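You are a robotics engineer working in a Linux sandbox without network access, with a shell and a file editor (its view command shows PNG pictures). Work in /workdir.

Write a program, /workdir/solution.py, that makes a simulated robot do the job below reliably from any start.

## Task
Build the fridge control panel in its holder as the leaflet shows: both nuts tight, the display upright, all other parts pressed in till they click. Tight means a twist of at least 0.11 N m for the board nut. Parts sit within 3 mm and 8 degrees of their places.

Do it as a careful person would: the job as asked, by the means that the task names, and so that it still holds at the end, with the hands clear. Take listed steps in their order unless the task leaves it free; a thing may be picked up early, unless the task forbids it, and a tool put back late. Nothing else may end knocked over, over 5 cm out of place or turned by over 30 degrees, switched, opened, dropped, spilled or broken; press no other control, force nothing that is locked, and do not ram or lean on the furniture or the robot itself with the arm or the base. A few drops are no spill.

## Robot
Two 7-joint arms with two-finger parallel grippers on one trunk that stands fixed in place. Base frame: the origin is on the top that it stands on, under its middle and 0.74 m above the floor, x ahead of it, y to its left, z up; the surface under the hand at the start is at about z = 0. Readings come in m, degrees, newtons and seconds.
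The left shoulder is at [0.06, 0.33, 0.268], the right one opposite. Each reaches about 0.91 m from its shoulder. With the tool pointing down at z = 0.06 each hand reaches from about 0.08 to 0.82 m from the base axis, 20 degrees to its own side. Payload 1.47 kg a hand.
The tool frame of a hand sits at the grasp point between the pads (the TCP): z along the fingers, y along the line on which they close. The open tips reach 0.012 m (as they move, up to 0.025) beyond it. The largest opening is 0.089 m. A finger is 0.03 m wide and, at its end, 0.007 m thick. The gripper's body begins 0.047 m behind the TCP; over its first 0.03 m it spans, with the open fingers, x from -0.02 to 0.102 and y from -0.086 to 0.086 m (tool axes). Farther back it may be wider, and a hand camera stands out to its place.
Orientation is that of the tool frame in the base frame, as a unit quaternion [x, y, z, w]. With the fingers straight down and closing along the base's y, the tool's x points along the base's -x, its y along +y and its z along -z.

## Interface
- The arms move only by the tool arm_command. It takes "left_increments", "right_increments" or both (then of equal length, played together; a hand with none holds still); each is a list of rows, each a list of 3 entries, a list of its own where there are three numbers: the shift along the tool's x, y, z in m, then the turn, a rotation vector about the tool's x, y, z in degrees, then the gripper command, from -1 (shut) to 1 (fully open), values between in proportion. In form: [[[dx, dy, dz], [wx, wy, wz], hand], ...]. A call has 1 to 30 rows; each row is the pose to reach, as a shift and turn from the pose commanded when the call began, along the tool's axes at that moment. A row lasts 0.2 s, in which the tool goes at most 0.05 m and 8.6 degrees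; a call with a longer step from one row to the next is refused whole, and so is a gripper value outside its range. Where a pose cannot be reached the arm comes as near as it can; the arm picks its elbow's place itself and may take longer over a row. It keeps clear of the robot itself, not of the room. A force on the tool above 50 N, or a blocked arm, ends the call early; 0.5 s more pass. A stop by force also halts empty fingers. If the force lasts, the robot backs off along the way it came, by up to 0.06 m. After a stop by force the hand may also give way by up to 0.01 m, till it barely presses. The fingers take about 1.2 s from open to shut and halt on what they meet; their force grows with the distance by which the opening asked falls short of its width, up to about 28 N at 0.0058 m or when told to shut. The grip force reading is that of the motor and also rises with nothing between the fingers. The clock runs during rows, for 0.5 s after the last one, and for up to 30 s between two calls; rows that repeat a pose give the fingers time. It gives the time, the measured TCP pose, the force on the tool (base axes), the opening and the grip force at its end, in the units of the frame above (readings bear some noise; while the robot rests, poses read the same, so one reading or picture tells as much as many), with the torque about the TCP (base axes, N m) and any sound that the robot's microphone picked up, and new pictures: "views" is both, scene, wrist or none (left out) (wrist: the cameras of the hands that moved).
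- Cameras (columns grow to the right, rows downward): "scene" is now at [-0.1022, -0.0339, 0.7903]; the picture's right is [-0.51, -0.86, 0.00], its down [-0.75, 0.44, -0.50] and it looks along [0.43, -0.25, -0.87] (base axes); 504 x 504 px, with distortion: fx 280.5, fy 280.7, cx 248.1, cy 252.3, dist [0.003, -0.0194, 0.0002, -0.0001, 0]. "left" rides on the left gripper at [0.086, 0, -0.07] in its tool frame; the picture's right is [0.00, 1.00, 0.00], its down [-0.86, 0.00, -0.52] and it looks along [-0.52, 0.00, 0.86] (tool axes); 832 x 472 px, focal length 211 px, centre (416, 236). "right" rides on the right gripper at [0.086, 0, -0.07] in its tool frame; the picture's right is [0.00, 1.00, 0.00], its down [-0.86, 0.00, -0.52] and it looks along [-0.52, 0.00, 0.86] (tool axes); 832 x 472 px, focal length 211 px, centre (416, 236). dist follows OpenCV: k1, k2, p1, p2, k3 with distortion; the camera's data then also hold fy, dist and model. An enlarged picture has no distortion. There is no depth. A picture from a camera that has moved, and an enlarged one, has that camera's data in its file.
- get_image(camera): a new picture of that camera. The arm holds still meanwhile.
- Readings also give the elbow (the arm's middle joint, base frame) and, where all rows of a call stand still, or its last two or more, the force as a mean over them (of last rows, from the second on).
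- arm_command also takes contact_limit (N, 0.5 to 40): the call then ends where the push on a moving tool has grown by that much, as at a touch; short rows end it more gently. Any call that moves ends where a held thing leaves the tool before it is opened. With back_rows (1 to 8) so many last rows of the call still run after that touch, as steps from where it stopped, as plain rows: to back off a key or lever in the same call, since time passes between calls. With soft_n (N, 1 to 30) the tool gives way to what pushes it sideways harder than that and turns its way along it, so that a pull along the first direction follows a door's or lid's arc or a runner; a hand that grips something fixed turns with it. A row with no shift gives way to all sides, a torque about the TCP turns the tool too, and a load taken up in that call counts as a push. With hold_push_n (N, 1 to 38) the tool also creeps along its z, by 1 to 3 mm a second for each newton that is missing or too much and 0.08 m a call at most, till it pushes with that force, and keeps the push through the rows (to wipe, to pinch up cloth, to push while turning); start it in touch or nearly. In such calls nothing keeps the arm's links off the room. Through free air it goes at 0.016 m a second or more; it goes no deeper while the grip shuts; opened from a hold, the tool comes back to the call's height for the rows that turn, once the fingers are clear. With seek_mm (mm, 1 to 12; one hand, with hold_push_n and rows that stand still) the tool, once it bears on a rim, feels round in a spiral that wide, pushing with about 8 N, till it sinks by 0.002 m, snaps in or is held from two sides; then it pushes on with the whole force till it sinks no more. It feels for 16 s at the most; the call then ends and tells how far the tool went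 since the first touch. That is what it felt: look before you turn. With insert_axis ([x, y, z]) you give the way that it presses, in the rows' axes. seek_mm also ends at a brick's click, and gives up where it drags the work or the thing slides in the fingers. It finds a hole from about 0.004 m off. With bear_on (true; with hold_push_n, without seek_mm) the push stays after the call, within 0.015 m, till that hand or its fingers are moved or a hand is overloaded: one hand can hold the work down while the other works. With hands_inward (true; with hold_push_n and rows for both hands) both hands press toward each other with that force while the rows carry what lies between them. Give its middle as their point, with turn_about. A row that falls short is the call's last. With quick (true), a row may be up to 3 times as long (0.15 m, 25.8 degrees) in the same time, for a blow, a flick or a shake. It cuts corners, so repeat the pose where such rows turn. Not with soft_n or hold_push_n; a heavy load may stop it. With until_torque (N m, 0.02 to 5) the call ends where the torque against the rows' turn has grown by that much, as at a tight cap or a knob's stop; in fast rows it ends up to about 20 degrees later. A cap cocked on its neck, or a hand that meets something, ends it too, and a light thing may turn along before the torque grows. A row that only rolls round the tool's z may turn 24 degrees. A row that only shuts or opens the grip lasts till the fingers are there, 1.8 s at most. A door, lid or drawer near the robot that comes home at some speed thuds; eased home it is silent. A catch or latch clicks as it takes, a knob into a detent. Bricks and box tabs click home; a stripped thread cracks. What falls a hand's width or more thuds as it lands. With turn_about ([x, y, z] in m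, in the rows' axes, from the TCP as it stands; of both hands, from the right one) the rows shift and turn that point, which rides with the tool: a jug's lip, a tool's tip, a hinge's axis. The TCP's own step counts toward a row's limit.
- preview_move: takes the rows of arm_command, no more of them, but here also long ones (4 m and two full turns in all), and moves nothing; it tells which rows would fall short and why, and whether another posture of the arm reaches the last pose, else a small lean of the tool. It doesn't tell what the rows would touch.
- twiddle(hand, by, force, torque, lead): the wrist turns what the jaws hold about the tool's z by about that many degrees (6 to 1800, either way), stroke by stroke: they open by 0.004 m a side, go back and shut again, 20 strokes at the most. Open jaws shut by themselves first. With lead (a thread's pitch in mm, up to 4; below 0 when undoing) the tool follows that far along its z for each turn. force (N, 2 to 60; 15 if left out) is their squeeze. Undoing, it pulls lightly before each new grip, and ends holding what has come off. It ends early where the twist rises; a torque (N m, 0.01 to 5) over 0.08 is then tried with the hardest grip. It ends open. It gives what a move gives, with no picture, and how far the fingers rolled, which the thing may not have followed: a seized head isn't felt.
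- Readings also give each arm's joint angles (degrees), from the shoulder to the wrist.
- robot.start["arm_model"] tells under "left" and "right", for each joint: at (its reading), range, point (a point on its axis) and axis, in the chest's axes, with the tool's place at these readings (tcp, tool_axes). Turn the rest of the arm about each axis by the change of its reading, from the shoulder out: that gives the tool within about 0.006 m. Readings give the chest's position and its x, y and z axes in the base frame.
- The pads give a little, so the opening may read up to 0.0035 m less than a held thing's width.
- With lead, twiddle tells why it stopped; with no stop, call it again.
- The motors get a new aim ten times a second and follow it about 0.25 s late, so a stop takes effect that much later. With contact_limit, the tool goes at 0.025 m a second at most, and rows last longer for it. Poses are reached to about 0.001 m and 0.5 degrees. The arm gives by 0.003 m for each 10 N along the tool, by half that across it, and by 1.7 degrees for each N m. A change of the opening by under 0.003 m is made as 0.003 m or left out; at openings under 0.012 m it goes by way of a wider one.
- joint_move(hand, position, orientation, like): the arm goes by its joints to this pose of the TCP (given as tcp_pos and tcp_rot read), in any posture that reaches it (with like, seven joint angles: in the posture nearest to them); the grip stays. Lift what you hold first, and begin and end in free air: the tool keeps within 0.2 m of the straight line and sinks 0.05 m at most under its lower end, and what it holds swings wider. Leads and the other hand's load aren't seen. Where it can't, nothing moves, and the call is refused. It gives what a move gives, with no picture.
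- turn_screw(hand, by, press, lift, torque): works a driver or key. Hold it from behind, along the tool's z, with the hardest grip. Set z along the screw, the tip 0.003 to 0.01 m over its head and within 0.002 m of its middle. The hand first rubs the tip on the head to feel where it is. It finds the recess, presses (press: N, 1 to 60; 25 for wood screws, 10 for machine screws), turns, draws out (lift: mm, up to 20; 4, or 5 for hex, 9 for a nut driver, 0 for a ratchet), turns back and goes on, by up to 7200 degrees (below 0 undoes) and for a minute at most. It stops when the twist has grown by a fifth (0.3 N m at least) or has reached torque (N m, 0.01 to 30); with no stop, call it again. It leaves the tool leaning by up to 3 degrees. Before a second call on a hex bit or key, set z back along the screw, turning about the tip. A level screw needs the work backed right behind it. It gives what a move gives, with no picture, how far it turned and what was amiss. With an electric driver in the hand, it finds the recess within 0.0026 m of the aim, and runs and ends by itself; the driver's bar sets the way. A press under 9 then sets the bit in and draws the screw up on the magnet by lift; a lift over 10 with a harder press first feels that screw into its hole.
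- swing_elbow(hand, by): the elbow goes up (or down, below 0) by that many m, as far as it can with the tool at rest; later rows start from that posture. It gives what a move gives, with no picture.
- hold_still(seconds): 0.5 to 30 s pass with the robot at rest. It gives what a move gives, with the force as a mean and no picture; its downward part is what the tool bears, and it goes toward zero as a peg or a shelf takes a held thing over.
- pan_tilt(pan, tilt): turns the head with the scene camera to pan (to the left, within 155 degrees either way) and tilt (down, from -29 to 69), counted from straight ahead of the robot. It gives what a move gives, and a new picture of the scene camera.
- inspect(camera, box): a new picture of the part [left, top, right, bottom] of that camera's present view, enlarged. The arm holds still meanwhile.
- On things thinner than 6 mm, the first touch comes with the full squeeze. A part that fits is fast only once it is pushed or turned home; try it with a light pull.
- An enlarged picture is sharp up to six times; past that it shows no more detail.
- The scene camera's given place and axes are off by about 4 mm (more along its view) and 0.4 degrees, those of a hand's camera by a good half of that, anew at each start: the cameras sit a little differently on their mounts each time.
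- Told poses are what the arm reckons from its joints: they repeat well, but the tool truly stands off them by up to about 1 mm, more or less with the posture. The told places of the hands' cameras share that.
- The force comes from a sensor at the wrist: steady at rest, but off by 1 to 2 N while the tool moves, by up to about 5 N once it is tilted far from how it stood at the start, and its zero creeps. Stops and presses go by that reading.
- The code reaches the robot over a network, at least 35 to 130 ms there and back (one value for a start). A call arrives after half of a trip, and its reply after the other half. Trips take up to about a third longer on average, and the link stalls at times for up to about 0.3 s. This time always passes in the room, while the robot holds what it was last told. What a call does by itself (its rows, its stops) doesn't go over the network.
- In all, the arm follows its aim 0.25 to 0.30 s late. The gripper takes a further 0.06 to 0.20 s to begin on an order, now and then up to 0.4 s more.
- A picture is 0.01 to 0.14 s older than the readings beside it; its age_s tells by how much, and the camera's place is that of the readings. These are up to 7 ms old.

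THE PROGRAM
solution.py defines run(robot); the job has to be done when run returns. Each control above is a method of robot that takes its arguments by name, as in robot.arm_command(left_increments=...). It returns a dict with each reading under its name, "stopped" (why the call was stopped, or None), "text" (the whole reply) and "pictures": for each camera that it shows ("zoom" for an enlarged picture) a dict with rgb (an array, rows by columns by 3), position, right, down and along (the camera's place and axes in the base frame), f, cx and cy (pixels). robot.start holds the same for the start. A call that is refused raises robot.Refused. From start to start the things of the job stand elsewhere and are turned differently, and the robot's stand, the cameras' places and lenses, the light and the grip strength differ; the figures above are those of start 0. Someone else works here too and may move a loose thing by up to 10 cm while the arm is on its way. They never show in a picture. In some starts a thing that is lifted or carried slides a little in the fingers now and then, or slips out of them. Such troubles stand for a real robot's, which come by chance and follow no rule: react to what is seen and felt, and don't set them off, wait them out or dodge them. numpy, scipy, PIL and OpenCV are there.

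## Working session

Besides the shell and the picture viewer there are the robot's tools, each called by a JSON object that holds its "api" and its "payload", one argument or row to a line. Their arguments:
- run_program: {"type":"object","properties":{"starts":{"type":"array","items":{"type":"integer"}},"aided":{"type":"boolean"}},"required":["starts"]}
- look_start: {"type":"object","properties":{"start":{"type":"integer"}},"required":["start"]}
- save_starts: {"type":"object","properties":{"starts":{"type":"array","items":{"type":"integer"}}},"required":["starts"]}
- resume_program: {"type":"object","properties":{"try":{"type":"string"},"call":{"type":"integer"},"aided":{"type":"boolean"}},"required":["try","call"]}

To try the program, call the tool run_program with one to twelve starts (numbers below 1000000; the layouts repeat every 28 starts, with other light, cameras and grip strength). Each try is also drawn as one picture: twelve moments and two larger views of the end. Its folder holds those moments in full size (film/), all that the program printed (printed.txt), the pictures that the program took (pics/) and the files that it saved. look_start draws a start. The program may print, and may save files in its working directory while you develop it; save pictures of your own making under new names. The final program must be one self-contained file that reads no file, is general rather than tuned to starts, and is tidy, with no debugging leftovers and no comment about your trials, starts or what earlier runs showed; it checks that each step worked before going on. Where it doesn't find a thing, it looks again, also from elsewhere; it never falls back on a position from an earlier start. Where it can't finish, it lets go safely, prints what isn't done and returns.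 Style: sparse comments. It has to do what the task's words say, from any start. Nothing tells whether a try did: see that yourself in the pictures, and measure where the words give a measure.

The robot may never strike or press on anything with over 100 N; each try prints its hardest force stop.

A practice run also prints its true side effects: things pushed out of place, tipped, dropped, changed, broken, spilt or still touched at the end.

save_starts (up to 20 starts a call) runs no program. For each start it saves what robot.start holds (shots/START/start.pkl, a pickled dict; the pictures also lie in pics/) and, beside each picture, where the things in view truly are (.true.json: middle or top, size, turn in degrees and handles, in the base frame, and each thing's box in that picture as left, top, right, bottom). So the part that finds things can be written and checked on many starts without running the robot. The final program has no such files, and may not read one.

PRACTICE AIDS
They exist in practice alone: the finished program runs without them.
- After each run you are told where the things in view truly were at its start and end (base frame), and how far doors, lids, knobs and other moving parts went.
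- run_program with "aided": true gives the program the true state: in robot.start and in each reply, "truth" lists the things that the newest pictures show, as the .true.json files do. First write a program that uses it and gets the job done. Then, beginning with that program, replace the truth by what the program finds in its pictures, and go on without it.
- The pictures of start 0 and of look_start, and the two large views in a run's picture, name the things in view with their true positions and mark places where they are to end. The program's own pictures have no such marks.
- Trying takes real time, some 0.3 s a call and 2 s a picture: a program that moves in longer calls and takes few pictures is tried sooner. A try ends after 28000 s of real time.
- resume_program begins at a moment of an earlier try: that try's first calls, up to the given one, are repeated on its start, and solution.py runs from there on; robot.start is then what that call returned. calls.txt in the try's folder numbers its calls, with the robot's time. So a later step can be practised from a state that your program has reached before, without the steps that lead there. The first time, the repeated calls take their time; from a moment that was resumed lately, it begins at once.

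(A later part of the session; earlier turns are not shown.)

```bash
cd /workdir; cat src/10_fit.py; cat dev/spy.py; cat dev/logwrap.py
```

```text
# ---------------------------------------------------------------- edge models and their fit to pictures

BRIGHT = np.array([1, 1, 1]) / 3
RED = np.array([1, -0.5, -0.5])
GREEN = np.array([-0.5, 1, -0.5])
BLUE = np.array([-0.7, -0.3, 1])
YELLOW = np.array([0.5, 0.5, -1])
ORANGE = np.array([1, 0, -1])
ANY = np.zeros(3)


def rectangle(x, y, length, width):
    return np.array([x, y]) + np.array([[-1, -1], [1, -1], [1, 1], [-1, 1]]) * [length / 2, width / 2]


def circle(x, y, diameter, corners=36):
    angle = np.arange(corners) * 2 * np.pi / corners
    return np.array([x, y]) + np.c_[np.cos(angle), np.sin(angle)] * diameter / 2


def side_normals(polygon):
    return np.cross(unit(np.c_[np.roll(polygon, -1, 0) - polygon, np.zeros(len(polygon))]), EZ)


class Shape:
    """Edges and hiding solids of a thing, given in mm.

    Each edge point has a tangent, a direction that points into the thing, the colour that grows
    in that direction, and the normals of the two faces that meet there.
    """

    def __init__(self, spacing=2.0):
        self.spacing = spacing
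        self.rows = []
        self.solids = []

    def line(self, a, b, inward, colour=ANY, faces=(EZ, EZ), outline=False, tag=0):
        a, b = np.asarray(a, float), np.asarray(b, float)
        count = max(1, int(round(np.linalg.norm(b - a) / self.spacing)))
        for share in (np.arange(count) + 0.5) / count:
            self.rows.append(np.r_[(a + share * (b - a)) * MM, unit(b - a), inward, colour, *faces, outline, tag])
        return self

    def patch(self, polygon, z, colour=ANY, tag=0):
        """A flat mark; its corners run counter-clockwise."""
        for a, b in zip(polygon, np.roll(polygon, -1, 0)):
            self.line(np.r_[a, z], np.r_[b, z], np.cross(EZ, unit(np.r_[b - a, 0])), colour, tag=tag)
        return self

    def solid(self, polygon, low, high, bevel=0.0):
        out = side_normals(polygon)
        offsets = np.r_[(out[:, :2] * polygon).sum(1), high, -low] - bevel
        self.solids.append((np.vstack([out, EZ, -EZ]), offsets * MM))
        return self

    def prism(self, polygon, low, high, colour=ANY, foot=True, creases=False, bevel=0.0, tag=0):
        """A convex upright solid: its outline in its colour, and its inner edges if asked."""
        out = side_normals(polygon)
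        for a, b, side, before in zip(polygon, np.roll(polygon, -1, 0), out, np.roll(out, 1, 0)):
            corner = (side + before) * (1 - side @ before)
            edges = [(np.r_[a, high], np.r_[b, high], EZ, side + EZ), (np.r_[a, low], np.r_[a, high], before, corner),
                     (np.r_[a, low], np.r_[b, low], -EZ, side - EZ)]
            for start, end, face, outward in edges[:2 + foot]:
                self.line(start - bevel * outward, end - bevel * outward, -side - face, colour, (side, face),
                          not (creases and face is EZ), tag)
        return self.solid(polygon, low, high, bevel)

    def socket(self, inner, outer, low, high, tag=0):
        """A pale rim."""
        self.patch(outer, high, ANY, tag).patch(inner, high, -BRIGHT, tag)
        step = max(1, len(inner) // 8)
        for k in range(0, len(inner), step):
            self.solid(np.array([inner[k - step], outer[k - step], outer[k], inner[k]]), low, high)
        return self

    def add(self, other, pose=Pose()):
        for row in other.rows:
            vectors = row[:18].reshape(6, 3) @ pose.R.T
            self.rows.append(np.r_[vectors[0] + pose.p, *vectors[1:3], row[9:12], *vectors[4:], row[18:]])
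        self.solids += [(normals @ pose.R.T, offsets + normals @ pose.R.T @ pose.p) for normals, offsets in other.solids]
        return self

    def done(self):
        rows = np.array(self.rows)
        self.points, self.tangents, self.inward, self.colour, self.face_a, self.face_b = np.split(rows[:, :18], 6, 1)
        self.outline, self.tag = rows[:, 18] > 0, rows[:, 19].astype(int)
        return self

    def hides(self, eye, points, slack=0.6 * MM):
        hidden = np.zeros(len(points), bool)
        rays = points - eye
        end = 1 - slack / np.linalg.norm(rays, axis=1)
        for normals, offsets in self.solids:
            rate = rays @ normals.T
            rate[np.abs(rate) < 1e-12] = 1e-12
            at = (offsets - 0.15 * MM - normals @ eye) / rate
            enter = np.where(rate < 0, at, 0).max(1)
            leave = np.where(rate > 0, at, 1).min(1)
            hidden |= enter < np.minimum(leave, end)
        return hidden

    def seen_from(self, eye):
        """Indices of the edge points in sight, and their colours."""
        rays = eye - self.points
        a, b = (rays * self.face_a).sum(1) > 0, (rays * self.face_b).sum(1) > 0
        index = np.flatnonzero((a != b) | (a & b & ~self.outline))
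        index = index[~self.hides(eye, self.points[index])]
        crease = (a & b & (self.face_a != self.face_b).any(1))[index]
        return index, np.where(crease[:, None], 0, self.colour[index])


class Balls:
    """Balls that hide what lies behind them."""

    def __init__(self, balls):
        self.balls = balls

    def hides(self, eye, points):
        length = np.linalg.norm(points - eye, axis=1)
        rays, hidden = (points - eye) / length[:, None], np.zeros(len(points), bool)
        for centre, radius in zip(self.balls[:, :3] - eye, self.balls[:, 3]):
            along = rays @ centre
            hidden |= (centre @ centre - along ** 2 < radius ** 2) & (along > 0) & (along < length)
        return hidden


def camera_pose(picture):
    axes = np.c_[picture['right'], picture['down'], picture['along']]
    return Pose(picture['position'], Rotation.from_matrix(axes).as_matrix())


class View:
    """A picture with the corrected pose of its camera, and the shapes that hide parts of it."""

    def __init__(self, picture, mount=np.zeros(6), tint=np.ones(3), tool=None, screens=()):
        self.told = camera_pose(picture)
        self.camera = self.mounted(mount)
        self.f = picture['f']
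        self.centre = np.array([picture['cx'], picture['cy']]) - 0.5
        self.tool, self.screens = tool, list(screens)
        self.rgb = picture['rgb']
        self.size = np.array(self.rgb.shape[1::-1])
        self.image = cv2.GaussianBlur((self.rgb / tint).astype(np.float32), (0, 0), 0.8)

    def mounted(self, mount):
        return self.told @ Pose().nudged(mount[:6])

    def behind(self, screens):
        view = copy.copy(self)
        view.screens = self.screens + list(screens)
        return view

    def project(self, points, camera=None):
        camera = camera or self.camera
        local = (np.asarray(points) - camera.p) @ camera.R
        return self.centre + self.f * local[..., :2] / np.maximum(local[..., 2:], 1e-4)

    def shows(self, points, border=3):
        points = np.asarray(points)
        pixels = self.project(points)
        seen = ((pixels > border) & (pixels < self.size - border)).all(-1)
        for shape, pose in self.screens:
            back = pose.inv()
            seen[seen] = ~shape.hides(back(self.camera.p), back(points[seen]))
        return seen

    def sample(self, pixels):
        flat = np.asarray(pixels, np.float32).reshape(len(pixels), -1, 2)
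        values = cv2.remap(self.image, flat, None, cv2.INTER_LINEAR, borderMode=cv2.BORDER_REPLICATE)
        return values.reshape(*np.shape(pixels)[:-1], 3)


def grey_tint(pixels):
    """The colour cast, from pixels of which most are grey."""
    shares = (pixels + 1) / (pixels + 1).mean(1, keepdims=True)
    tint = np.median(shares, 0)
    for width in (0.1, 0.05, 0.03):
        weight = np.exp(-((shares - tint) ** 2).sum(1) / width ** 2) + 1e-12
        tint = weight @ shares / weight.sum()
    return tint


class Sighting:
    """The edge points of one shape in one view, and the picture's contrast across each of them."""

    def __init__(self, view, shape, place, x, reach):
        self.view, self.place = view, place
        pose, camera = place(x, view)
        index, colour = shape.seen_from(pose.inv()(camera.p))
        keep = view.shows(pose(shape.points[index]))
        self.index, colour = index[keep], colour[keep]
        self.points, self.tag = shape.points[self.index], shape.tag[self.index]
        self.origin = self.pixels(x)
        along = unit(view.project(pose(self.points + 0.2 * MM * shape.tangents[self.index]), camera) - self.origin + 1e-9)
        inward = view.project(pose(self.points + 0.2 * MM * shape.inward[self.index]), camera) - self.origin
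        self.normal = along[:, ::-1] * [1, -1]
        self.normal *= np.where((self.normal * inward).sum(1) < 0, -1, 1)[:, None]
        self.pixel = np.maximum((pose(self.points) - camera.p) @ camera.R[:, 2], 0.02) / view.f
        self.steps = int(np.clip(reach / self.pixel.min(), 2, 90)) + 3 if len(self.index) else 3
        self.contrast = np.zeros((len(self.index), 2 * self.steps - 1))
        if len(self.index):
            self.contrast = self.profile(along, colour, shape.spacing * MM)

    def profile(self, along, colour, spacing):
        across = np.arange(-self.steps, self.steps + 1)[:, None, None] * self.normal[:, None, None]
        width = np.clip(0.4 * spacing / self.pixel, 0.7, 4)[:, None] * np.linspace(-1, 1, 5)
        spots = self.origin[:, None, None] + across + (width[..., None] * along[:, None])[:, None]
        values = self.view.sample(spots).mean(2)
        level = cv2.blur(values.mean(2), (9, 1))[:, 1:-1] + 25
        slope = (values[:, 2:] - values[:, :-2]) / level[..., None]
        signed = (slope * colour[:, None]).sum(2)
        return np.where(colour.any(1)[:, None], np.maximum(signed, 0), np.sqrt((slope ** 2).mean(2)))

    def pixels(self, x):
        pose, camera = self.place(x, self.view)
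        return self.view.project(pose(self.points), camera)

    def offsets(self, x):
        return ((self.pixels(x) - self.origin) * self.normal).sum(1)

    def slopes(self, x):
        here = self.offsets(x)
        return np.array([self.offsets(x + step) - here for step in np.eye(len(x)) * 1e-5]).T / 1e-5

    def support(self, offsets, blur):
        votes = self.contrast / (self.contrast + 0.06)
        votes = cv2.GaussianBlur(votes.astype(np.float32), (0, 1), blur, sigmaY=1e-3)
        column = np.clip(np.rint(offsets).astype(int) + self.steps - 1, 0, votes.shape[1] - 1)
        return votes[np.arange(len(votes)), column].sum(-1)

    def peaks(self, reach):
        """Offset of the nearest clear edge from each point, and a weight for it."""
        at = np.arange(self.contrast.shape[1]) - self.steps + 1
        c = self.contrast
        top = np.pad((c[:, 1:-1] >= c[:, :-2]) & (c[:, 1:-1] > c[:, 2:]), ((0, 0), (1, 1)))
        width = np.maximum(reach / self.pixel, 1.5)[:, None]
        best = np.clip((top * c * np.exp(-(at / width) ** 2)).argmax(1), 1, len(at) - 2)
        rows = np.arange(len(c))
        left, middle, right = c[rows, best - 1], c[rows, best], c[rows, best + 1]
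        shift = np.clip(0.5 * (left - right) / np.minimum(left - 2 * middle + right, -1e-6), -0.5, 0.5)
        return at[best] + shift, top[rows, best] * middle ** 2 / (middle ** 2 + 0.04 ** 2)


@dataclass
class Fit:
    x: np.ndarray
    score: float
    count: int
    sightings: list
    hits: list

    def share(self, tag):
        """How well the edges with a tag fit; middling if they are out of sight."""
        hits = np.concatenate([hit[s.tag == tag] for s, hit in zip(self.sightings, self.hits)] + [[]])
        return hits.mean() if len(hits) else 0.6


def fit_edges(items, x, spread, search=None, reach=(1.2 * MM, 0.7 * MM, 0.5 * MM)):
    """Fits parameters x so that shapes lie on the edges of pictures.

    items: (view, shape, place), where place(x, view) gives the poses of shape and camera.
    spread: how far each parameter may be off. search: (span, step) of each, for a first grid search.
    """
    prior = np.array(x, float)
    x = prior.copy()

    def sight(far):
        return [s for s in (Sighting(*item, x, far) for item in items) if len(s.index)]

    if search is not None:
        axes = [np.linspace(-span, span, 2 * int(round(span / step)) + 1) for span, step in search]
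        grid = np.array(list(itertools.product(*axes)))
        votes = np.zeros(len(grid))
        for probe, item in ((Sighting(*item, x, 0), item) for item in items):
            if len(probe.index):
                slopes = probe.slopes(x)
                far = (np.abs(slopes) @ [span for span, _ in search] * probe.pixel).max()
                blur = max(0.35 * np.median(np.abs(slopes) @ [step * (span > 0) for span, step in search]), 0.6)
                sighting = Sighting(*item, x, far)
                for part in np.array_split(np.arange(len(grid)), len(grid) // 1500 + 1):
                    votes[part] += sighting.support(grid[part] @ slopes.T, blur)
        x = x + grid[np.argmax(votes * (1 - 0.02 * ((grid / spread) ** 2).mean(1)))]
    sightings, hits = [], []
    for far in reach:
        sightings = sight(far)
        if not sightings:
            return Fit(x, 0.0, 0, [], [])
        found, strength = (np.concatenate(v) for v in zip(*(s.peaks(far) for s in sightings)))
        pixel = np.concatenate([s.pixel for s in sightings])
        noise = np.maximum(0.3 * far / pixel, 0.6)
        slopes = np.vstack([s.slopes(x) for s in sightings])
        step = np.zeros(len(x))
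        for _ in range(6):
            miss = found - slopes @ step
            weight = 0.3 * strength / (noise ** 2 + miss ** 2) * noise ** 2 / (noise ** 2 + 0.25 * miss ** 2)
            normal = slopes.T @ (weight[:, None] * slopes) + np.diag(1 / np.square(spread))
            step = np.linalg.solve(normal, slopes.T @ (weight * found) + (prior - x) / np.square(spread))
        x = x + step
        hit = strength * (np.abs(found - slopes @ step) < np.maximum(0.45 * MM / pixel, 1.2))
        hits = np.split(hit, np.cumsum([len(s.index) for s in sightings])[:-1])
    return Fit(x, float(hit.mean()), len(hit), sightings, hits)


FLAT = (0, 1, 5)
LEVEL = (0, 1, 2, 5)
FREE = (0, 1, 2, 3, 4, 5)


def fit_pose(views, shape, pose, free=FLAT, spread=(0.01, 0.01, 0.2), search=None, frame=None, **more):
    """Fits a pose, which moves along and about the free axes of a frame (the base, if none)."""
    frame = frame or Pose()
    local = frame.inv() @ pose

    def posed(x):
        step = np.zeros(6)
        step[list(free)] = x
        return frame @ local.nudged(step)

    items = [(view, shape, lambda x, view: (posed(x), view.camera)) for view in views]
    fit = fit_edges(items, np.zeros(len(free)), np.array(spread), search, **more)
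    return posed(fit.x), fit




# ---- dev trace
import sys as _sys, time as _time
np.set_printoptions(precision=1,suppress=True,linewidth=200)
_TR=open('trace.txt','w'); _S={'b':None,'truth':[],'n':0,'t':0}
_NAMES={'holder':'panel back plate','board':'circuit board','cover':'panel cover','display':'number display','nut':'board nut','orange cap':'orange key cap','blue cap':'blue key cap','green cap':'green key cap'}
def _say(*a): print(f"{_S['n']:4d} t{_S['t']:.0f}",*a,file=_TR,flush=True)
def _truth(kind,pose):
    ts=[t for t in _S['truth'] if t['name']==_NAMES.get(kind.name,kind.name)]
    if not ts: return ''
    c=pose((0,0,.013 if kind is BOARD else kind.height/2)); t=min(ts,key=lambda t:np.linalg.norm(c-t['centre']))
    ey=wrap(np.degrees(pose.yaw)-t['yaw'],360/kind.turns) if kind.turns and 'yaw' in t else 0
    return f" TRUE err{(c-t['centre'])*1e3} yaw{ey:.1f} tilt{t.get('tilt')} z{t.get('foot_top_z')}"
_call=Link.call
def _c(s,name,**k):
    _S['n']+=1
    if _S['n']>_S.get('calls',1400) or _S['t']>_S.get('secs',2600): raise SystemError('dev budget')
    try: r=_call(s,name,**k)
    except Refusal as e: _say('REFUSED',str(e)[:300]); raise
    _S['t']=r.get('time',_S['t'])
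    if r.get('truth'): _S['truth']=r['truth']
    if r.get('stopped') and 'as was asked' not in r['stopped'] and 'torque grew' not in r['stopped']: _say('STOP',name,r['stopped'][:200])
    if r.get('heard'): _say('HEARD',r['heard'])
    for l in r.get('text','').split('\n'):
        if any(w in l for w in ('leant','fell short','falls short','out of reach','bumped','touched','slid','slip')): _say('TEXT',l[:200])
    return r
Link.call=_c
_fp=fit_pose
def fit_pose(views,shape,pose,*a,**k):
    p,f=_fp(views,shape,pose,*a,**k); who=_sys._getframe(1).f_code.co_name
    if who in ('measure_plate','measure_base','aim'):
        kind=[q for q in (BOARD,COVER,FUSE,DISPLAY,RELAY,BUZZER,NUT,*CAPS) if q.shape is shape]; d=pose.step_to(p)
        _say('  fit',who,kind[0].name if kind else 'pin/plate',f's{f.score:.2f} n{f.count} d{d[:3]@Pose.flat(0,0,0,pose.yaw).R*1e3} r{np.degrees(d[3:]@Pose.flat(0,0,0,pose.yaw).R)}',_truth(kind[0],p) if kind else '')
    return p,f
def _wrap(cls,name,show):
    f=getattr(cls,name)
    def g(s,*a,**k):
        try: r=f(s,*a,**k)
        except Exception as e:
            if not getattr(e,'_said',0): e._said=1; _say('RAISE',name,type(e).__name__,e)
            raise
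        if show: _say(name,show(s,r,*a))
        return r
    setattr(cls,name,g)
_bf=best_fit
def _form(k): return ('','/lying','/inverted')[FORMS[k.name].index(k)] if k.name in FORMS else ''
def best_fit(views,guesses,slack):
    kind,p,f=_bf(views,guesses,slack); who=_sys._getframe(1).f_code.co_name
    if who not in('find','find_near'): _say('  best',who,kind.name+_form(kind),f's{f.score:.2f} m{f.share(MARK):.2f} n{f.count} d{(p.p-guesses[0][1].p)*1e3} tilt{np.degrees(p.tilt):.1f}',_truth(kind,p))
    return kind,p,f
_rf=refine
def refine(views,kind,pose,slack):
    p,f=_rf(views,kind,pose,slack)
    if _sys._getframe(1).f_code.co_name in('confirm','fell_home','centre_fuse'): _say('  refine',kind.name,f's{f.score:.2f} n{f.count} d{(p.p-pose.p)*1e3} tilt{np.degrees(p.tilt):.1f}',_truth(kind,p))
    return p,f
_wrap(Bench,'survey',lambda s,r:' '.join(f"{t.kind.name}{t.pose.p*1e3 if t.pose else None}" for t in s.things)+f' wall{s.wall:.3f} leaflet{s.leaflet.p*1e3}')
_wrap(Bench,'search',lambda s,r,t,*a:f'{t.kind.name}{_form(t.kind)} {t.pose.p*1e3}'+_truth(t.kind,t.pose))
_wrap(Handler,'take',lambda s,r,t,*a:f'== {t.kind.name} {s.active.side} g{t.grip.along},{t.grip.heading},{t.grip.spare} o{s.active.opening*1e3:.1f} lean{180-np.degrees(s.active.tool.tilt):.0f} q{np.degrees(s.active.joints).round()}')
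_wrap(Handler,'put_down',lambda s,r,*a:'')
_wrap(Handler,'recover',None)
_wrap(Builder,'touch',lambda s,r,*a:f'{r*1e3:.1f}')
_wrap(Builder,'push',lambda s,r,*a:f"{r} {a}")
_wrap(Builder,'screw',lambda s,r,*a:f"{r}")
_wrap(Builder,'fit',None)
_wrap(Builder,'measure_hold',lambda s,r,*a:f'{s.held.kind.name} s{s.hold_score:.2f} hold{s.hold.p*1e3}'+_truth(s.held.kind,r))
_ex=Bench.examine; _EX=[]
def _examine(s,t,near,radius=.04):
    import pickle
    known=[(i,FORMS[o.kind.name].index(o.kind) if o.kind.name in FORMS else 0,o.pose and (o.pose.p,o.pose.R),o.fitted,o.strayed) for i,o in enumerate(s.things)]
    t0=_time.process_time(); r=_ex(s,t,near,radius); _EX.append((_S['n'],s.things.index(t),(near.p,near.R),radius,known)); pickle.dump(_EX,open('ex.pkl','wb'))
    _say('examine',radius,f'{_time.process_time()-t0:.0f}s',f'{t.kind.name}{_form(t.kind)} {t.pose.p*1e3}'+_truth(t.kind,t.pose) if r else 'NO'+_truth(t.kind,near)); return r
Bench.examine=_examine
def print(*a,file=None,flush=None,_p=print):
    _p(*a,file=file or (_TR if 'again' in str(a[0]) else None),flush=True)
_wrap(Builder,'fell_home',lambda s,r,t:r)
_wrap(Handler,'tip_over',lambda s,r,t:_form(t.kind))
_wrap(Builder,'build',None)
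_wrap(Arm,'sink',lambda s,r,*a:f"{r*1e3:.1f} of {a[0]*1e3:.0f} F{s.reading('contact_force')}")
_st=Builder.stroke
def _stroke(s,end,pace,torque,*a):
    sweep=SWEEP; r=_st(s,end,pace,torque,*a); b=_S.get('turn',0); _S['turn']=b+sweep; m=s.active.reading('moment')[2]; z=''
    if _S['truth'] and (r or pace<5 or b//1000!=(b+sweep)//1000):
        s.active.look(s.active.tool(NUT.corners(.02))); z=min((t for t in _S['truth'] if t['name']=='board nut'),key=lambda t:np.linalg.norm(s.active.tool.p-t['centre']),default={}); z=(z.get('foot_top_z'),z.get('tilt'),z.get('yaw'))
    if r or pace<5 or z: _say('stroke',pace,torque,r,'sum',_S['turn'],'Mz',m,z)
    return r
Builder.stroke=_stroke
_sc=Builder.screw
def _screw(s,*a): _S['turn']=0; return _sc(s,*a)
Builder.screw=_screw
class Logged:
    def __init__(s,robot):
        s._r=robot; s.start=robot.start; s.Refused=robot.Refused; s.log=[('start',{},s._strip(robot.start))]
    def _strip(s,r):
        o={k:v for k,v in r.items() if k!='pictures'}
        o['pictures']={c:{a:b for a,b in p.items() if a!='rgb'} for c,p in (r.get('pictures') or {}).items()}
        return o
    def __getattr__(s,n):
        f=getattr(s._r,n)
        def g(**kw):
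            try: r=f(**kw)
            except s.Refused as e:
                s.log.append((n,kw,{'refused':str(e)})); raise
            s.log.append((n,kw,s._strip(r))); return r
        return g
_run=run
def run(robot):
    import pickle
    L=Logged(robot)
    try: _run(L)
    finally: pickle.dump(L.log,open('log.pkl','wb'))
```

```bash
cd /workdir; cat dev/cw4.py; echo ------; cat dev/cw3.py | head -80; echo -----; sed -n 1,170p src/15_find.py | grep -n "def fit_between_pads" -A 25
```

```text
# errors against the truth in tool axes: hold, base, pin
import sys,glob,re,pickle,numpy as np
from scipy.spatial.transform import Rotation as Ro
np.set_printoptions(precision=2,suppress=True,linewidth=200)
for kind in ('cap','display','buzzer','relay','nut'):
  R=[]
  for pre in sys.argv[1:]:
   for d in sorted(glob.glob(f'runs/{pre}*')):
    L=pickle.load(open(d+'/log.pkl','rb')); cur=None
    def tool(k):
        while 'right_tcp_pos' not in L[k][2]: k-=1
        r=L[k][2]; return np.array(r['right_tcp_pos']),Ro.from_quat(r['right_tcp_rot']).as_matrix()
    S=None
    for l in open(d+'/trace.txt'):
        e=re.search(r'TRUE err\[(.*?)\]',l)
        if e: e=np.array(e[1].split(),float)@tool(int(l.split()[0]))[1]
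        if 'best sight' in l: S=e
        m=re.search(r'take == (.*?) (right|left)',l)
        if m:
            cur=dict(H=[],B=[],S=S,h=None) if kind in m[1] else None
            if cur: R.append(cur)
        if cur is None or e is None: continue
        if 'measure_hold' in l: cur['H'].append(e); cur['h']=np.array(re.search(r'hold\[(.*?)\]',l)[1].split(),float)
        if 'measure_base' in l: cur['B'].append(e)
  R=[r for r in R if len(r['H'])>1 and len(r['B'])>1 and r['S'] is not None]
  H,B,S,h=(np.array([np.mean(r[k][1:] if k=='B' else r[k],0) if k in 'HB' else r[k] for r in R]) for k in ('H','B','S','h'))
  D=H-B
  print(kind,len(R),'sight',S.mean(0),S.std(0),'hold',H.mean(0),H.std(0),'base',B.mean(0),B.std(0))
  print('    hold-base',D.mean(0),D.std(0),' h mean/std',h[:,0].mean().round(2),h[:,0].std().round(2),' slope',np.polyfit(h[:,0],D[:,0],1),'resid',np.std(D[:,0]-np.polyval(np.polyfit(h[:,0],D[:,0],1),h[:,0])).round(2))
------
# ML fit of the insertion window in tool axes: cw3.py runs... kind
import sys,glob,re,pickle,numpy as np
from scipy.spatial.transform import Rotation as Ro
from scipy.optimize import minimize
np.set_printoptions(precision=2,suppress=True,linewidth=200)
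SH=((0,0),(0,0),(1,0),(-1,0),(0,1),(0,-1))
def load(pres,kind):
  R=[]
  for pre in pres:
   for d in sorted(glob.glob(f'runs/{pre}*')):
    L=pickle.load(open(d+'/log.pkl','rb')); cur=None
    def tool(k):
        while 'right_tcp_pos' not in L[k][2]: k-=1
        r=L[k][2]; return np.array(r['right_tcp_pos']),Ro.from_quat(r['right_tcp_rot']).as_matrix()
    for l in open(d+'/trace.txt'):
        m=re.search(r'take == (.*?) (right|left)',l)
        if m: cur=dict(n=m[1],t=[],p=np.zeros(2),run=d[5:]) if kind in m[1] else None
        if cur is None: continue
        m=re.search(r'fit aim .* s([\d.]+) .* d\[(.*?)\]',l)
        if m: cur['p']=np.array(m[2].split()[:2],float)
        m=re.search(r'measure_hold.*hold\[(.*?)\]',l)
        if m: cur['h']=np.array(m[1].split(),float)/1e3
        m=re.search(r'^ *(\d+) t\d+ sink (-?[\d.]+) of (10|11|15) ',l)
        if m and 'h' in cur:
            k=int(m[1])
            while L[k][1].get('contact_limit')==3 or 'right_tcp_pos' not in L[k][2]: k-=1
            k2=int(m[1])
            p,M=tool(k); f=p+M@cur['h']; pe,Me=tool(k2); fe=pe+Me@cur['h']
            q,N=tool(k-1); row=L[k][1]['right_increments'][-1]; G=N@Ro.from_rotvec(np.radians(row[1])).as_matrix()
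            sh=SH[len(cur['t'])]; g=q+N@row[0]+G@cur['h']-np.array([sh[1],-sh[0],0])*1e-3
            cur['M']=G; cur['t'].append((((f-g)@G)[:2]*1e3,((fe-g)@G)[:2]*1e3,float(m[2])))
        if ('push' in l or 'RAISE' in l or 'stroke' in l) and cur['t']:
            cur['ok']='RAISE' not in l; cur['pt']=(np.array([cur['p'][1],-cur['p'][0],0])@cur['M'])[:2]; R.append(cur); cur=None
  return R
if __name__=='__main__':
    R=load(sys.argv[1:-1],sys.argv[-1]); print(len(R),'grips',sum(len(r['t']) for r in R),'tries',sum(len(r['t'])==1 for r in R),'first')
    print('hover miss rms',np.sqrt(np.mean([r['t'][0][0]**2 for r in R],0)),'mean',np.mean([r['t'][0][0] for r in R],0),'end-hover of failed',np.mean([t[1]-t[0] for r in R for t in r['t'][:-1]],0),np.std([t[1]-t[0] for r in R for t in r['t'][:-1]],0))
    Z=np.random.default_rng(0).normal(size=(1500,2))
    def nll(x,which):
        bx,by,ap,ah,cp,sx,sy,r0,soft,rp=x; t=0
        for r in R:
            c=np.array([bx+ap*r['pt'][0]+ah*r['h'][0]*1e3,by+cp*r['pt'][1]])+Z*[sx,sy]; like=np.ones(len(Z))
            for i,tr in enumerate(r['t']):
                pr=0.005+0.99/(1+np.exp(np.clip((np.linalg.norm(tr[which]-c,axis=1)-r0-rp*abs(r['pt'][1]))/(abs(soft)+.03),-30,30)))
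                like*=pr if (r['ok'] and i==len(r['t'])-1) else 1-pr
            t-=np.log(like.mean())
        return t+0.5*(ap**2+ah**2+cp**2+rp**2)
    for which in (0,):
        o=minimize(nll,[-.5,0,0,0,0,.4,.3,.8,.15,0],args=(which,),method='BFGS')
        print('bx,by,ap,ah,cp,sx,sy,r,soft,rp',o.x,'nll %.1f'%o.fun); print('  se',np.sqrt(np.diag(o.hess_inv)))
-----
100:def fit_between_pads(view, kind, pose, along, down):
101-    """Fits a small thing in the grip, which may be off by so much along the pads and in height."""
102-    search = [(1.5 * along, 0.5 * MM), (0, 1), (1.5 * down, 0.5 * MM), (0, 1)]
103-    return fit_pose([view], kind.shape, pose, LEVEL, (along, 0.5 * MM, down, 0.01 if kind.turns else 1e-6), search,
104-                    Pose.flat(*pose.p, pose.yaw))
105-
106-
107-def lies(kind, pose):
108-    """The ways in which a thing may lie on a patch."""
109-    yaws = {1: (0, np.pi), 4: (0, 0.4, 0.8, 1.2)}.get(kind.turns, [0])
110-    if kind.tipping and kind.turns:
111-        yaws = np.radians(np.arange(0, 360 / kind.turns, 30))
112-    rolls = (0, 0.35, -0.35) if kind.propped else [0]
113-    return [pose @ Pose(R=turn(EZ * yaw) @ turn(EX * roll)) for yaw in yaws for roll in rolls]
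114-
115-
116-def best_fit(views, guesses, slack):
117-    """The kind, pose and fit of the best of the guesses, each of which is a kind and a pose; a near tie goes to the first."""
118-    fits = [(kind, *refine(views, kind, pose, slack)) for kind, pose in guesses]
119-    merits = np.array([fit.score + 0.3 * fit.share(MARK) for *_, fit in fits])
120-    merits += [0.04 * (kind is fits[0][0]) + 0.04 * (abs(wrap(pose.yaw - fits[0][1].yaw)) < 0.3) for kind, pose, _ in fits]
121-    return fits[merits.argmax()]
122-
123-
124-def find(views, forms, low, high, level=0.0):
125-    """The form and the pose of the best match for a thing in an area, and how good it is."""
```

```bash
cd /workdir; python dev/cw4.py 2>&1 | tail -40; for d in runs/03[123]_start*; do echo -n "$d: "; grep "take == board" $d/trace.txt | sed 's/.*board//; s/q\[.*//' | tr '\n' '|'; echo; done
```

```text
/workdir/dev/cw4.py:28: RuntimeWarning: Mean of empty slice.
  print(kind,len(R),'sight',S.mean(0),S.std(0),'hold',H.mean(0),H.std(0),'base',B.mean(0),B.std(0))
numpy/_core/_methods.py:144: RuntimeWarning: invalid value encountered in scalar divide
  ret = ret.dtype.type(ret / rcount)
numpy/_core/_methods.py:222: RuntimeWarning: Degrees of freedom <= 0 for slice
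  ret = _var(a, axis=axis, dtype=dtype, out=out, ddof=ddof,
numpy/_core/_methods.py:180: RuntimeWarning: invalid value encountered in divide
  arrmean = um.true_divide(arrmean, div, out=arrmean,
numpy/_core/_methods.py:214: RuntimeWarning: invalid value encountered in scalar divide
  ret = ret.dtype.type(ret / rcount)
/workdir/dev/cw4.py:29: RuntimeWarning: Mean of empty slice.
  print('    hold-base',D.mean(0),D.std(0),' h mean/std',h[:,0].mean().round(2),h[:,0].std().round(2),' slope',np.polyfit(h[:,0],D[:,0],1),'resid',np.std(D[:,0]-np.polyval(np.polyfit(h[:,0],D[:,0],1),h[:,0])).round(2))
cap 0 sight nan nan hold nan nan base nan nan
Traceback (most recent call last):
  File "/workdir/dev/cw4.py", line 29, in <module>
    print('    hold-base',D.mean(0),D.std(0),' h mean/std',h[:,0].mean().round(2),h[:,0].std().round(2),' slope',np.polyfit(h[:,0],D[:,0],1),'resid',np.std(D[:,0]-np.polyval(np.polyfit(h[:,0],D[:,0],1),h[:,0])).round(2))
                                                           ~^^^^^
IndexError: too many indices for array: array is 1-dimensional, but 2 were indexed
runs/031_start101:  right g4,0,13 o30.1 lean0 |
runs/031_start108:  right g-62,0,13 o25.9 lean2 |
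runs/031_start110:  right g78,0,13 o12.0 lean41 |
runs/031_start117:  right g4,0,13 o30.0 lean3 |
runs/031_start122:  right g4,0,13 o30.0 lean0 |
runs/031_start123:  right g4,0,13 o30.0 lean0 |
runs/031_start127:  right g78,0,13 o12.1 lean3 |
runs/031_start134:  right g4,0,13 o30.0 lean0 |
runs/031_start135:  right g4,0,13 o30.0 lean0 |
runs/031_start87:  right g4,0,13 o30.0 lean0 |
runs/031_start91:  right g78,0,13 o12.2 lean28 | right g-62,0,13 o25.8 lean2 |
runs/031_start98:  right g4,0,13 o30.0 lean0 |
runs/032_start113:  right g78,0,13 o12.0 lean25 |
runs/032_start114:  right g-62,0,13 o25.9 lean0 |
runs/032_start116:  right g4,0,13 o30.1 lean0 | right g4,0,13 o30.1 lean13 | right g4,0,13 o30.1 lean15 |
runs/032_start118:  right g-62,0,13 o25.9 lean0 |
runs/032_start124:  right g-62,0,13 o26.0 lean0 |
runs/032_start128:  right g4,0,13 o30.0 lean2 |
runs/032_start129:  right g4,0,13 o30.0 lean0 |
runs/032_start130:  right g-62,0,13 o26.0 lean0 |
runs/032_start132:  right g4,0,13 o30.0 lean0 |
runs/032_start133:  right g-62,0,13 o26.0 lean0 |
runs/032_start139:  right g4,0,13 o30.0 lean3 |
runs/032_start163:  right g4,0,13 o29.9 lean0 |
runs/033_start203:  right g78,0,13 o12.0 lean28 |
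runs/033_start204:  right g4,0,13 o29.9 lean0 |
runs/033_start205:  right g-62,0,13 o25.8 lean0 |
runs/033_start209:  right g78,0,13 o11.9 lean22 |
runs/033_start210:  right g4,0,13 o30.0 lean0 |
runs/033_start215:  right g4,0,13 o30.0 lean1 |
runs/033_start217:  right g-62,0,13 o25.9 lean0 |
runs/033_start220:  right g-62,0,13 o25.9 lean1 |
runs/033_start221:  right g-62,0,13 o25.9 lean4 |
runs/033_start222:  right g78,0,13 o12.0 lean42 | right g78,0,13 o12.0 lean39 | right g78,0,13 o12.0 lean48 | right g78,0,13 o12.0 lean48 | right g78,0,13 o12.0 lean48 | right g78,0,13 o12.0 lean49 | right g78,0,13 o12.0 lean0 |
runs/033_start224:  right g-62,0,13 o26.1 lean0 |
runs/033_start225:  right g78,0,13 o12.1 lean26 |
```

```bash
cd /workdir; python dev/cw4.py 032 033; ls shots/7 shots/7/pics; ls dev
```

```text
cap 70 sight [ 0.16 -0.08  0.  ] [0.72 0.67 0.  ] hold [ 0.12 -0.14  0.05] [0.57 0.44 0.38] base [ 0.48 -0.21 -0.  ] [0.54 0.43 0.  ]
    hold-base [-0.36  0.07  0.05] [0.46 0.6  0.38]  h mean/std -0.08 0.56  slope [ 0.17 -0.34] resid 0.45
display 25 sight [ 0.16  0.08 -0.  ] [0.7  0.61 0.  ] hold [ 0.23 -0.12 -0.08] [0.72 0.42 0.42] base [-0.31 -0.1  -0.  ] [0.65 0.61 0.  ]
    hold-base [ 0.54 -0.03 -0.08] [0.46 0.37 0.42]  h mean/std -0.13 0.75  slope [0.33 0.58] resid 0.39
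buzzer 29 sight [-3.25 -0.64  2.64] [18.37  1.73 11.91] hold [ 0.05 -0.27  0.25] [0.58 0.68 0.7 ] base [-0.24 -0.21  0.  ] [0.53 0.65 0.  ]
    hold-base [ 0.29 -0.07  0.25] [0.35 0.41 0.7 ]  h mean/std -0.08 0.55  slope [0.05 0.29] resid 0.35
relay 23 sight [0.06 0.09 0.  ] [0.81 0.82 0.  ] hold [-0.13 -0.03  0.07] [0.7  0.65 0.4 ] base [-0.25  0.12  0.  ] [0.64 0.64 0.  ]
    hold-base [ 0.12 -0.16  0.07] [0.42 0.51 0.4 ]  h mean/std -0.19 0.51  slope [0.29 0.17] resid 0.4
nut 46 sight [ 0.24 -0.15  0.5 ] [0.81 0.64 0.  ] hold [ 0.2  -0.09  0.17] [0.71 0.54 0.47] base [-0.05  0.01 -0.  ] [0.83 0.61 0.  ]
    hold-base [ 0.25 -0.1   0.17] [0.57 0.57 0.46]  h mean/std -0.14 0.67  slope [0.07 0.26] resid 0.57
shots/7:
pics
start.pkl

shots/7/pics:
000_left.json
000_left.png
000_left.true.json
000_right.json
000_right.png
000_right.true.json
000_scene.json
000_scene.png
000_scene.true.json
armtest.py
around.sh
build.sh
common.py
cw.py
cw2.py
cw3.py
cw4.py
d1.py
d2.py
d3.py
dims.py
dr.py
e1.py
e10.py
e11.py
e2.py
e22.py
e23.py
e24.py
e3.py
e30.py
e31.py
e32.py
e4.py
e5.py
e6.py
e7.py
e8.py
e9.py
ed.py
f1.py
f2.py
f3.py
f4.py
f5.py
f6.py
f7.py
h1.py
h10.py
h2.py
h3.py
h4.py
h5.py
h6.py
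h7.py
h8.py
h9.py
lay.py
lib0.py
lib1.py
lib2.py
logs.py
logwrap.py
m1.py
m2.py
m3.py
m4.py
m5.py
m6.py
m7.py
m8.py
model.pkl
model_const.py
mounts.pkl
p1.py
p2.py
pall.sh
pf.py
pg.py
q1.py
rect.py
rp.py
sc.py
sc2.py
sc3.py
sheet.py
show.py
smoke.py
spy.py
st.py
sv.py
t1.py
t2.py
tr.sh
truth.py
w1.py
```

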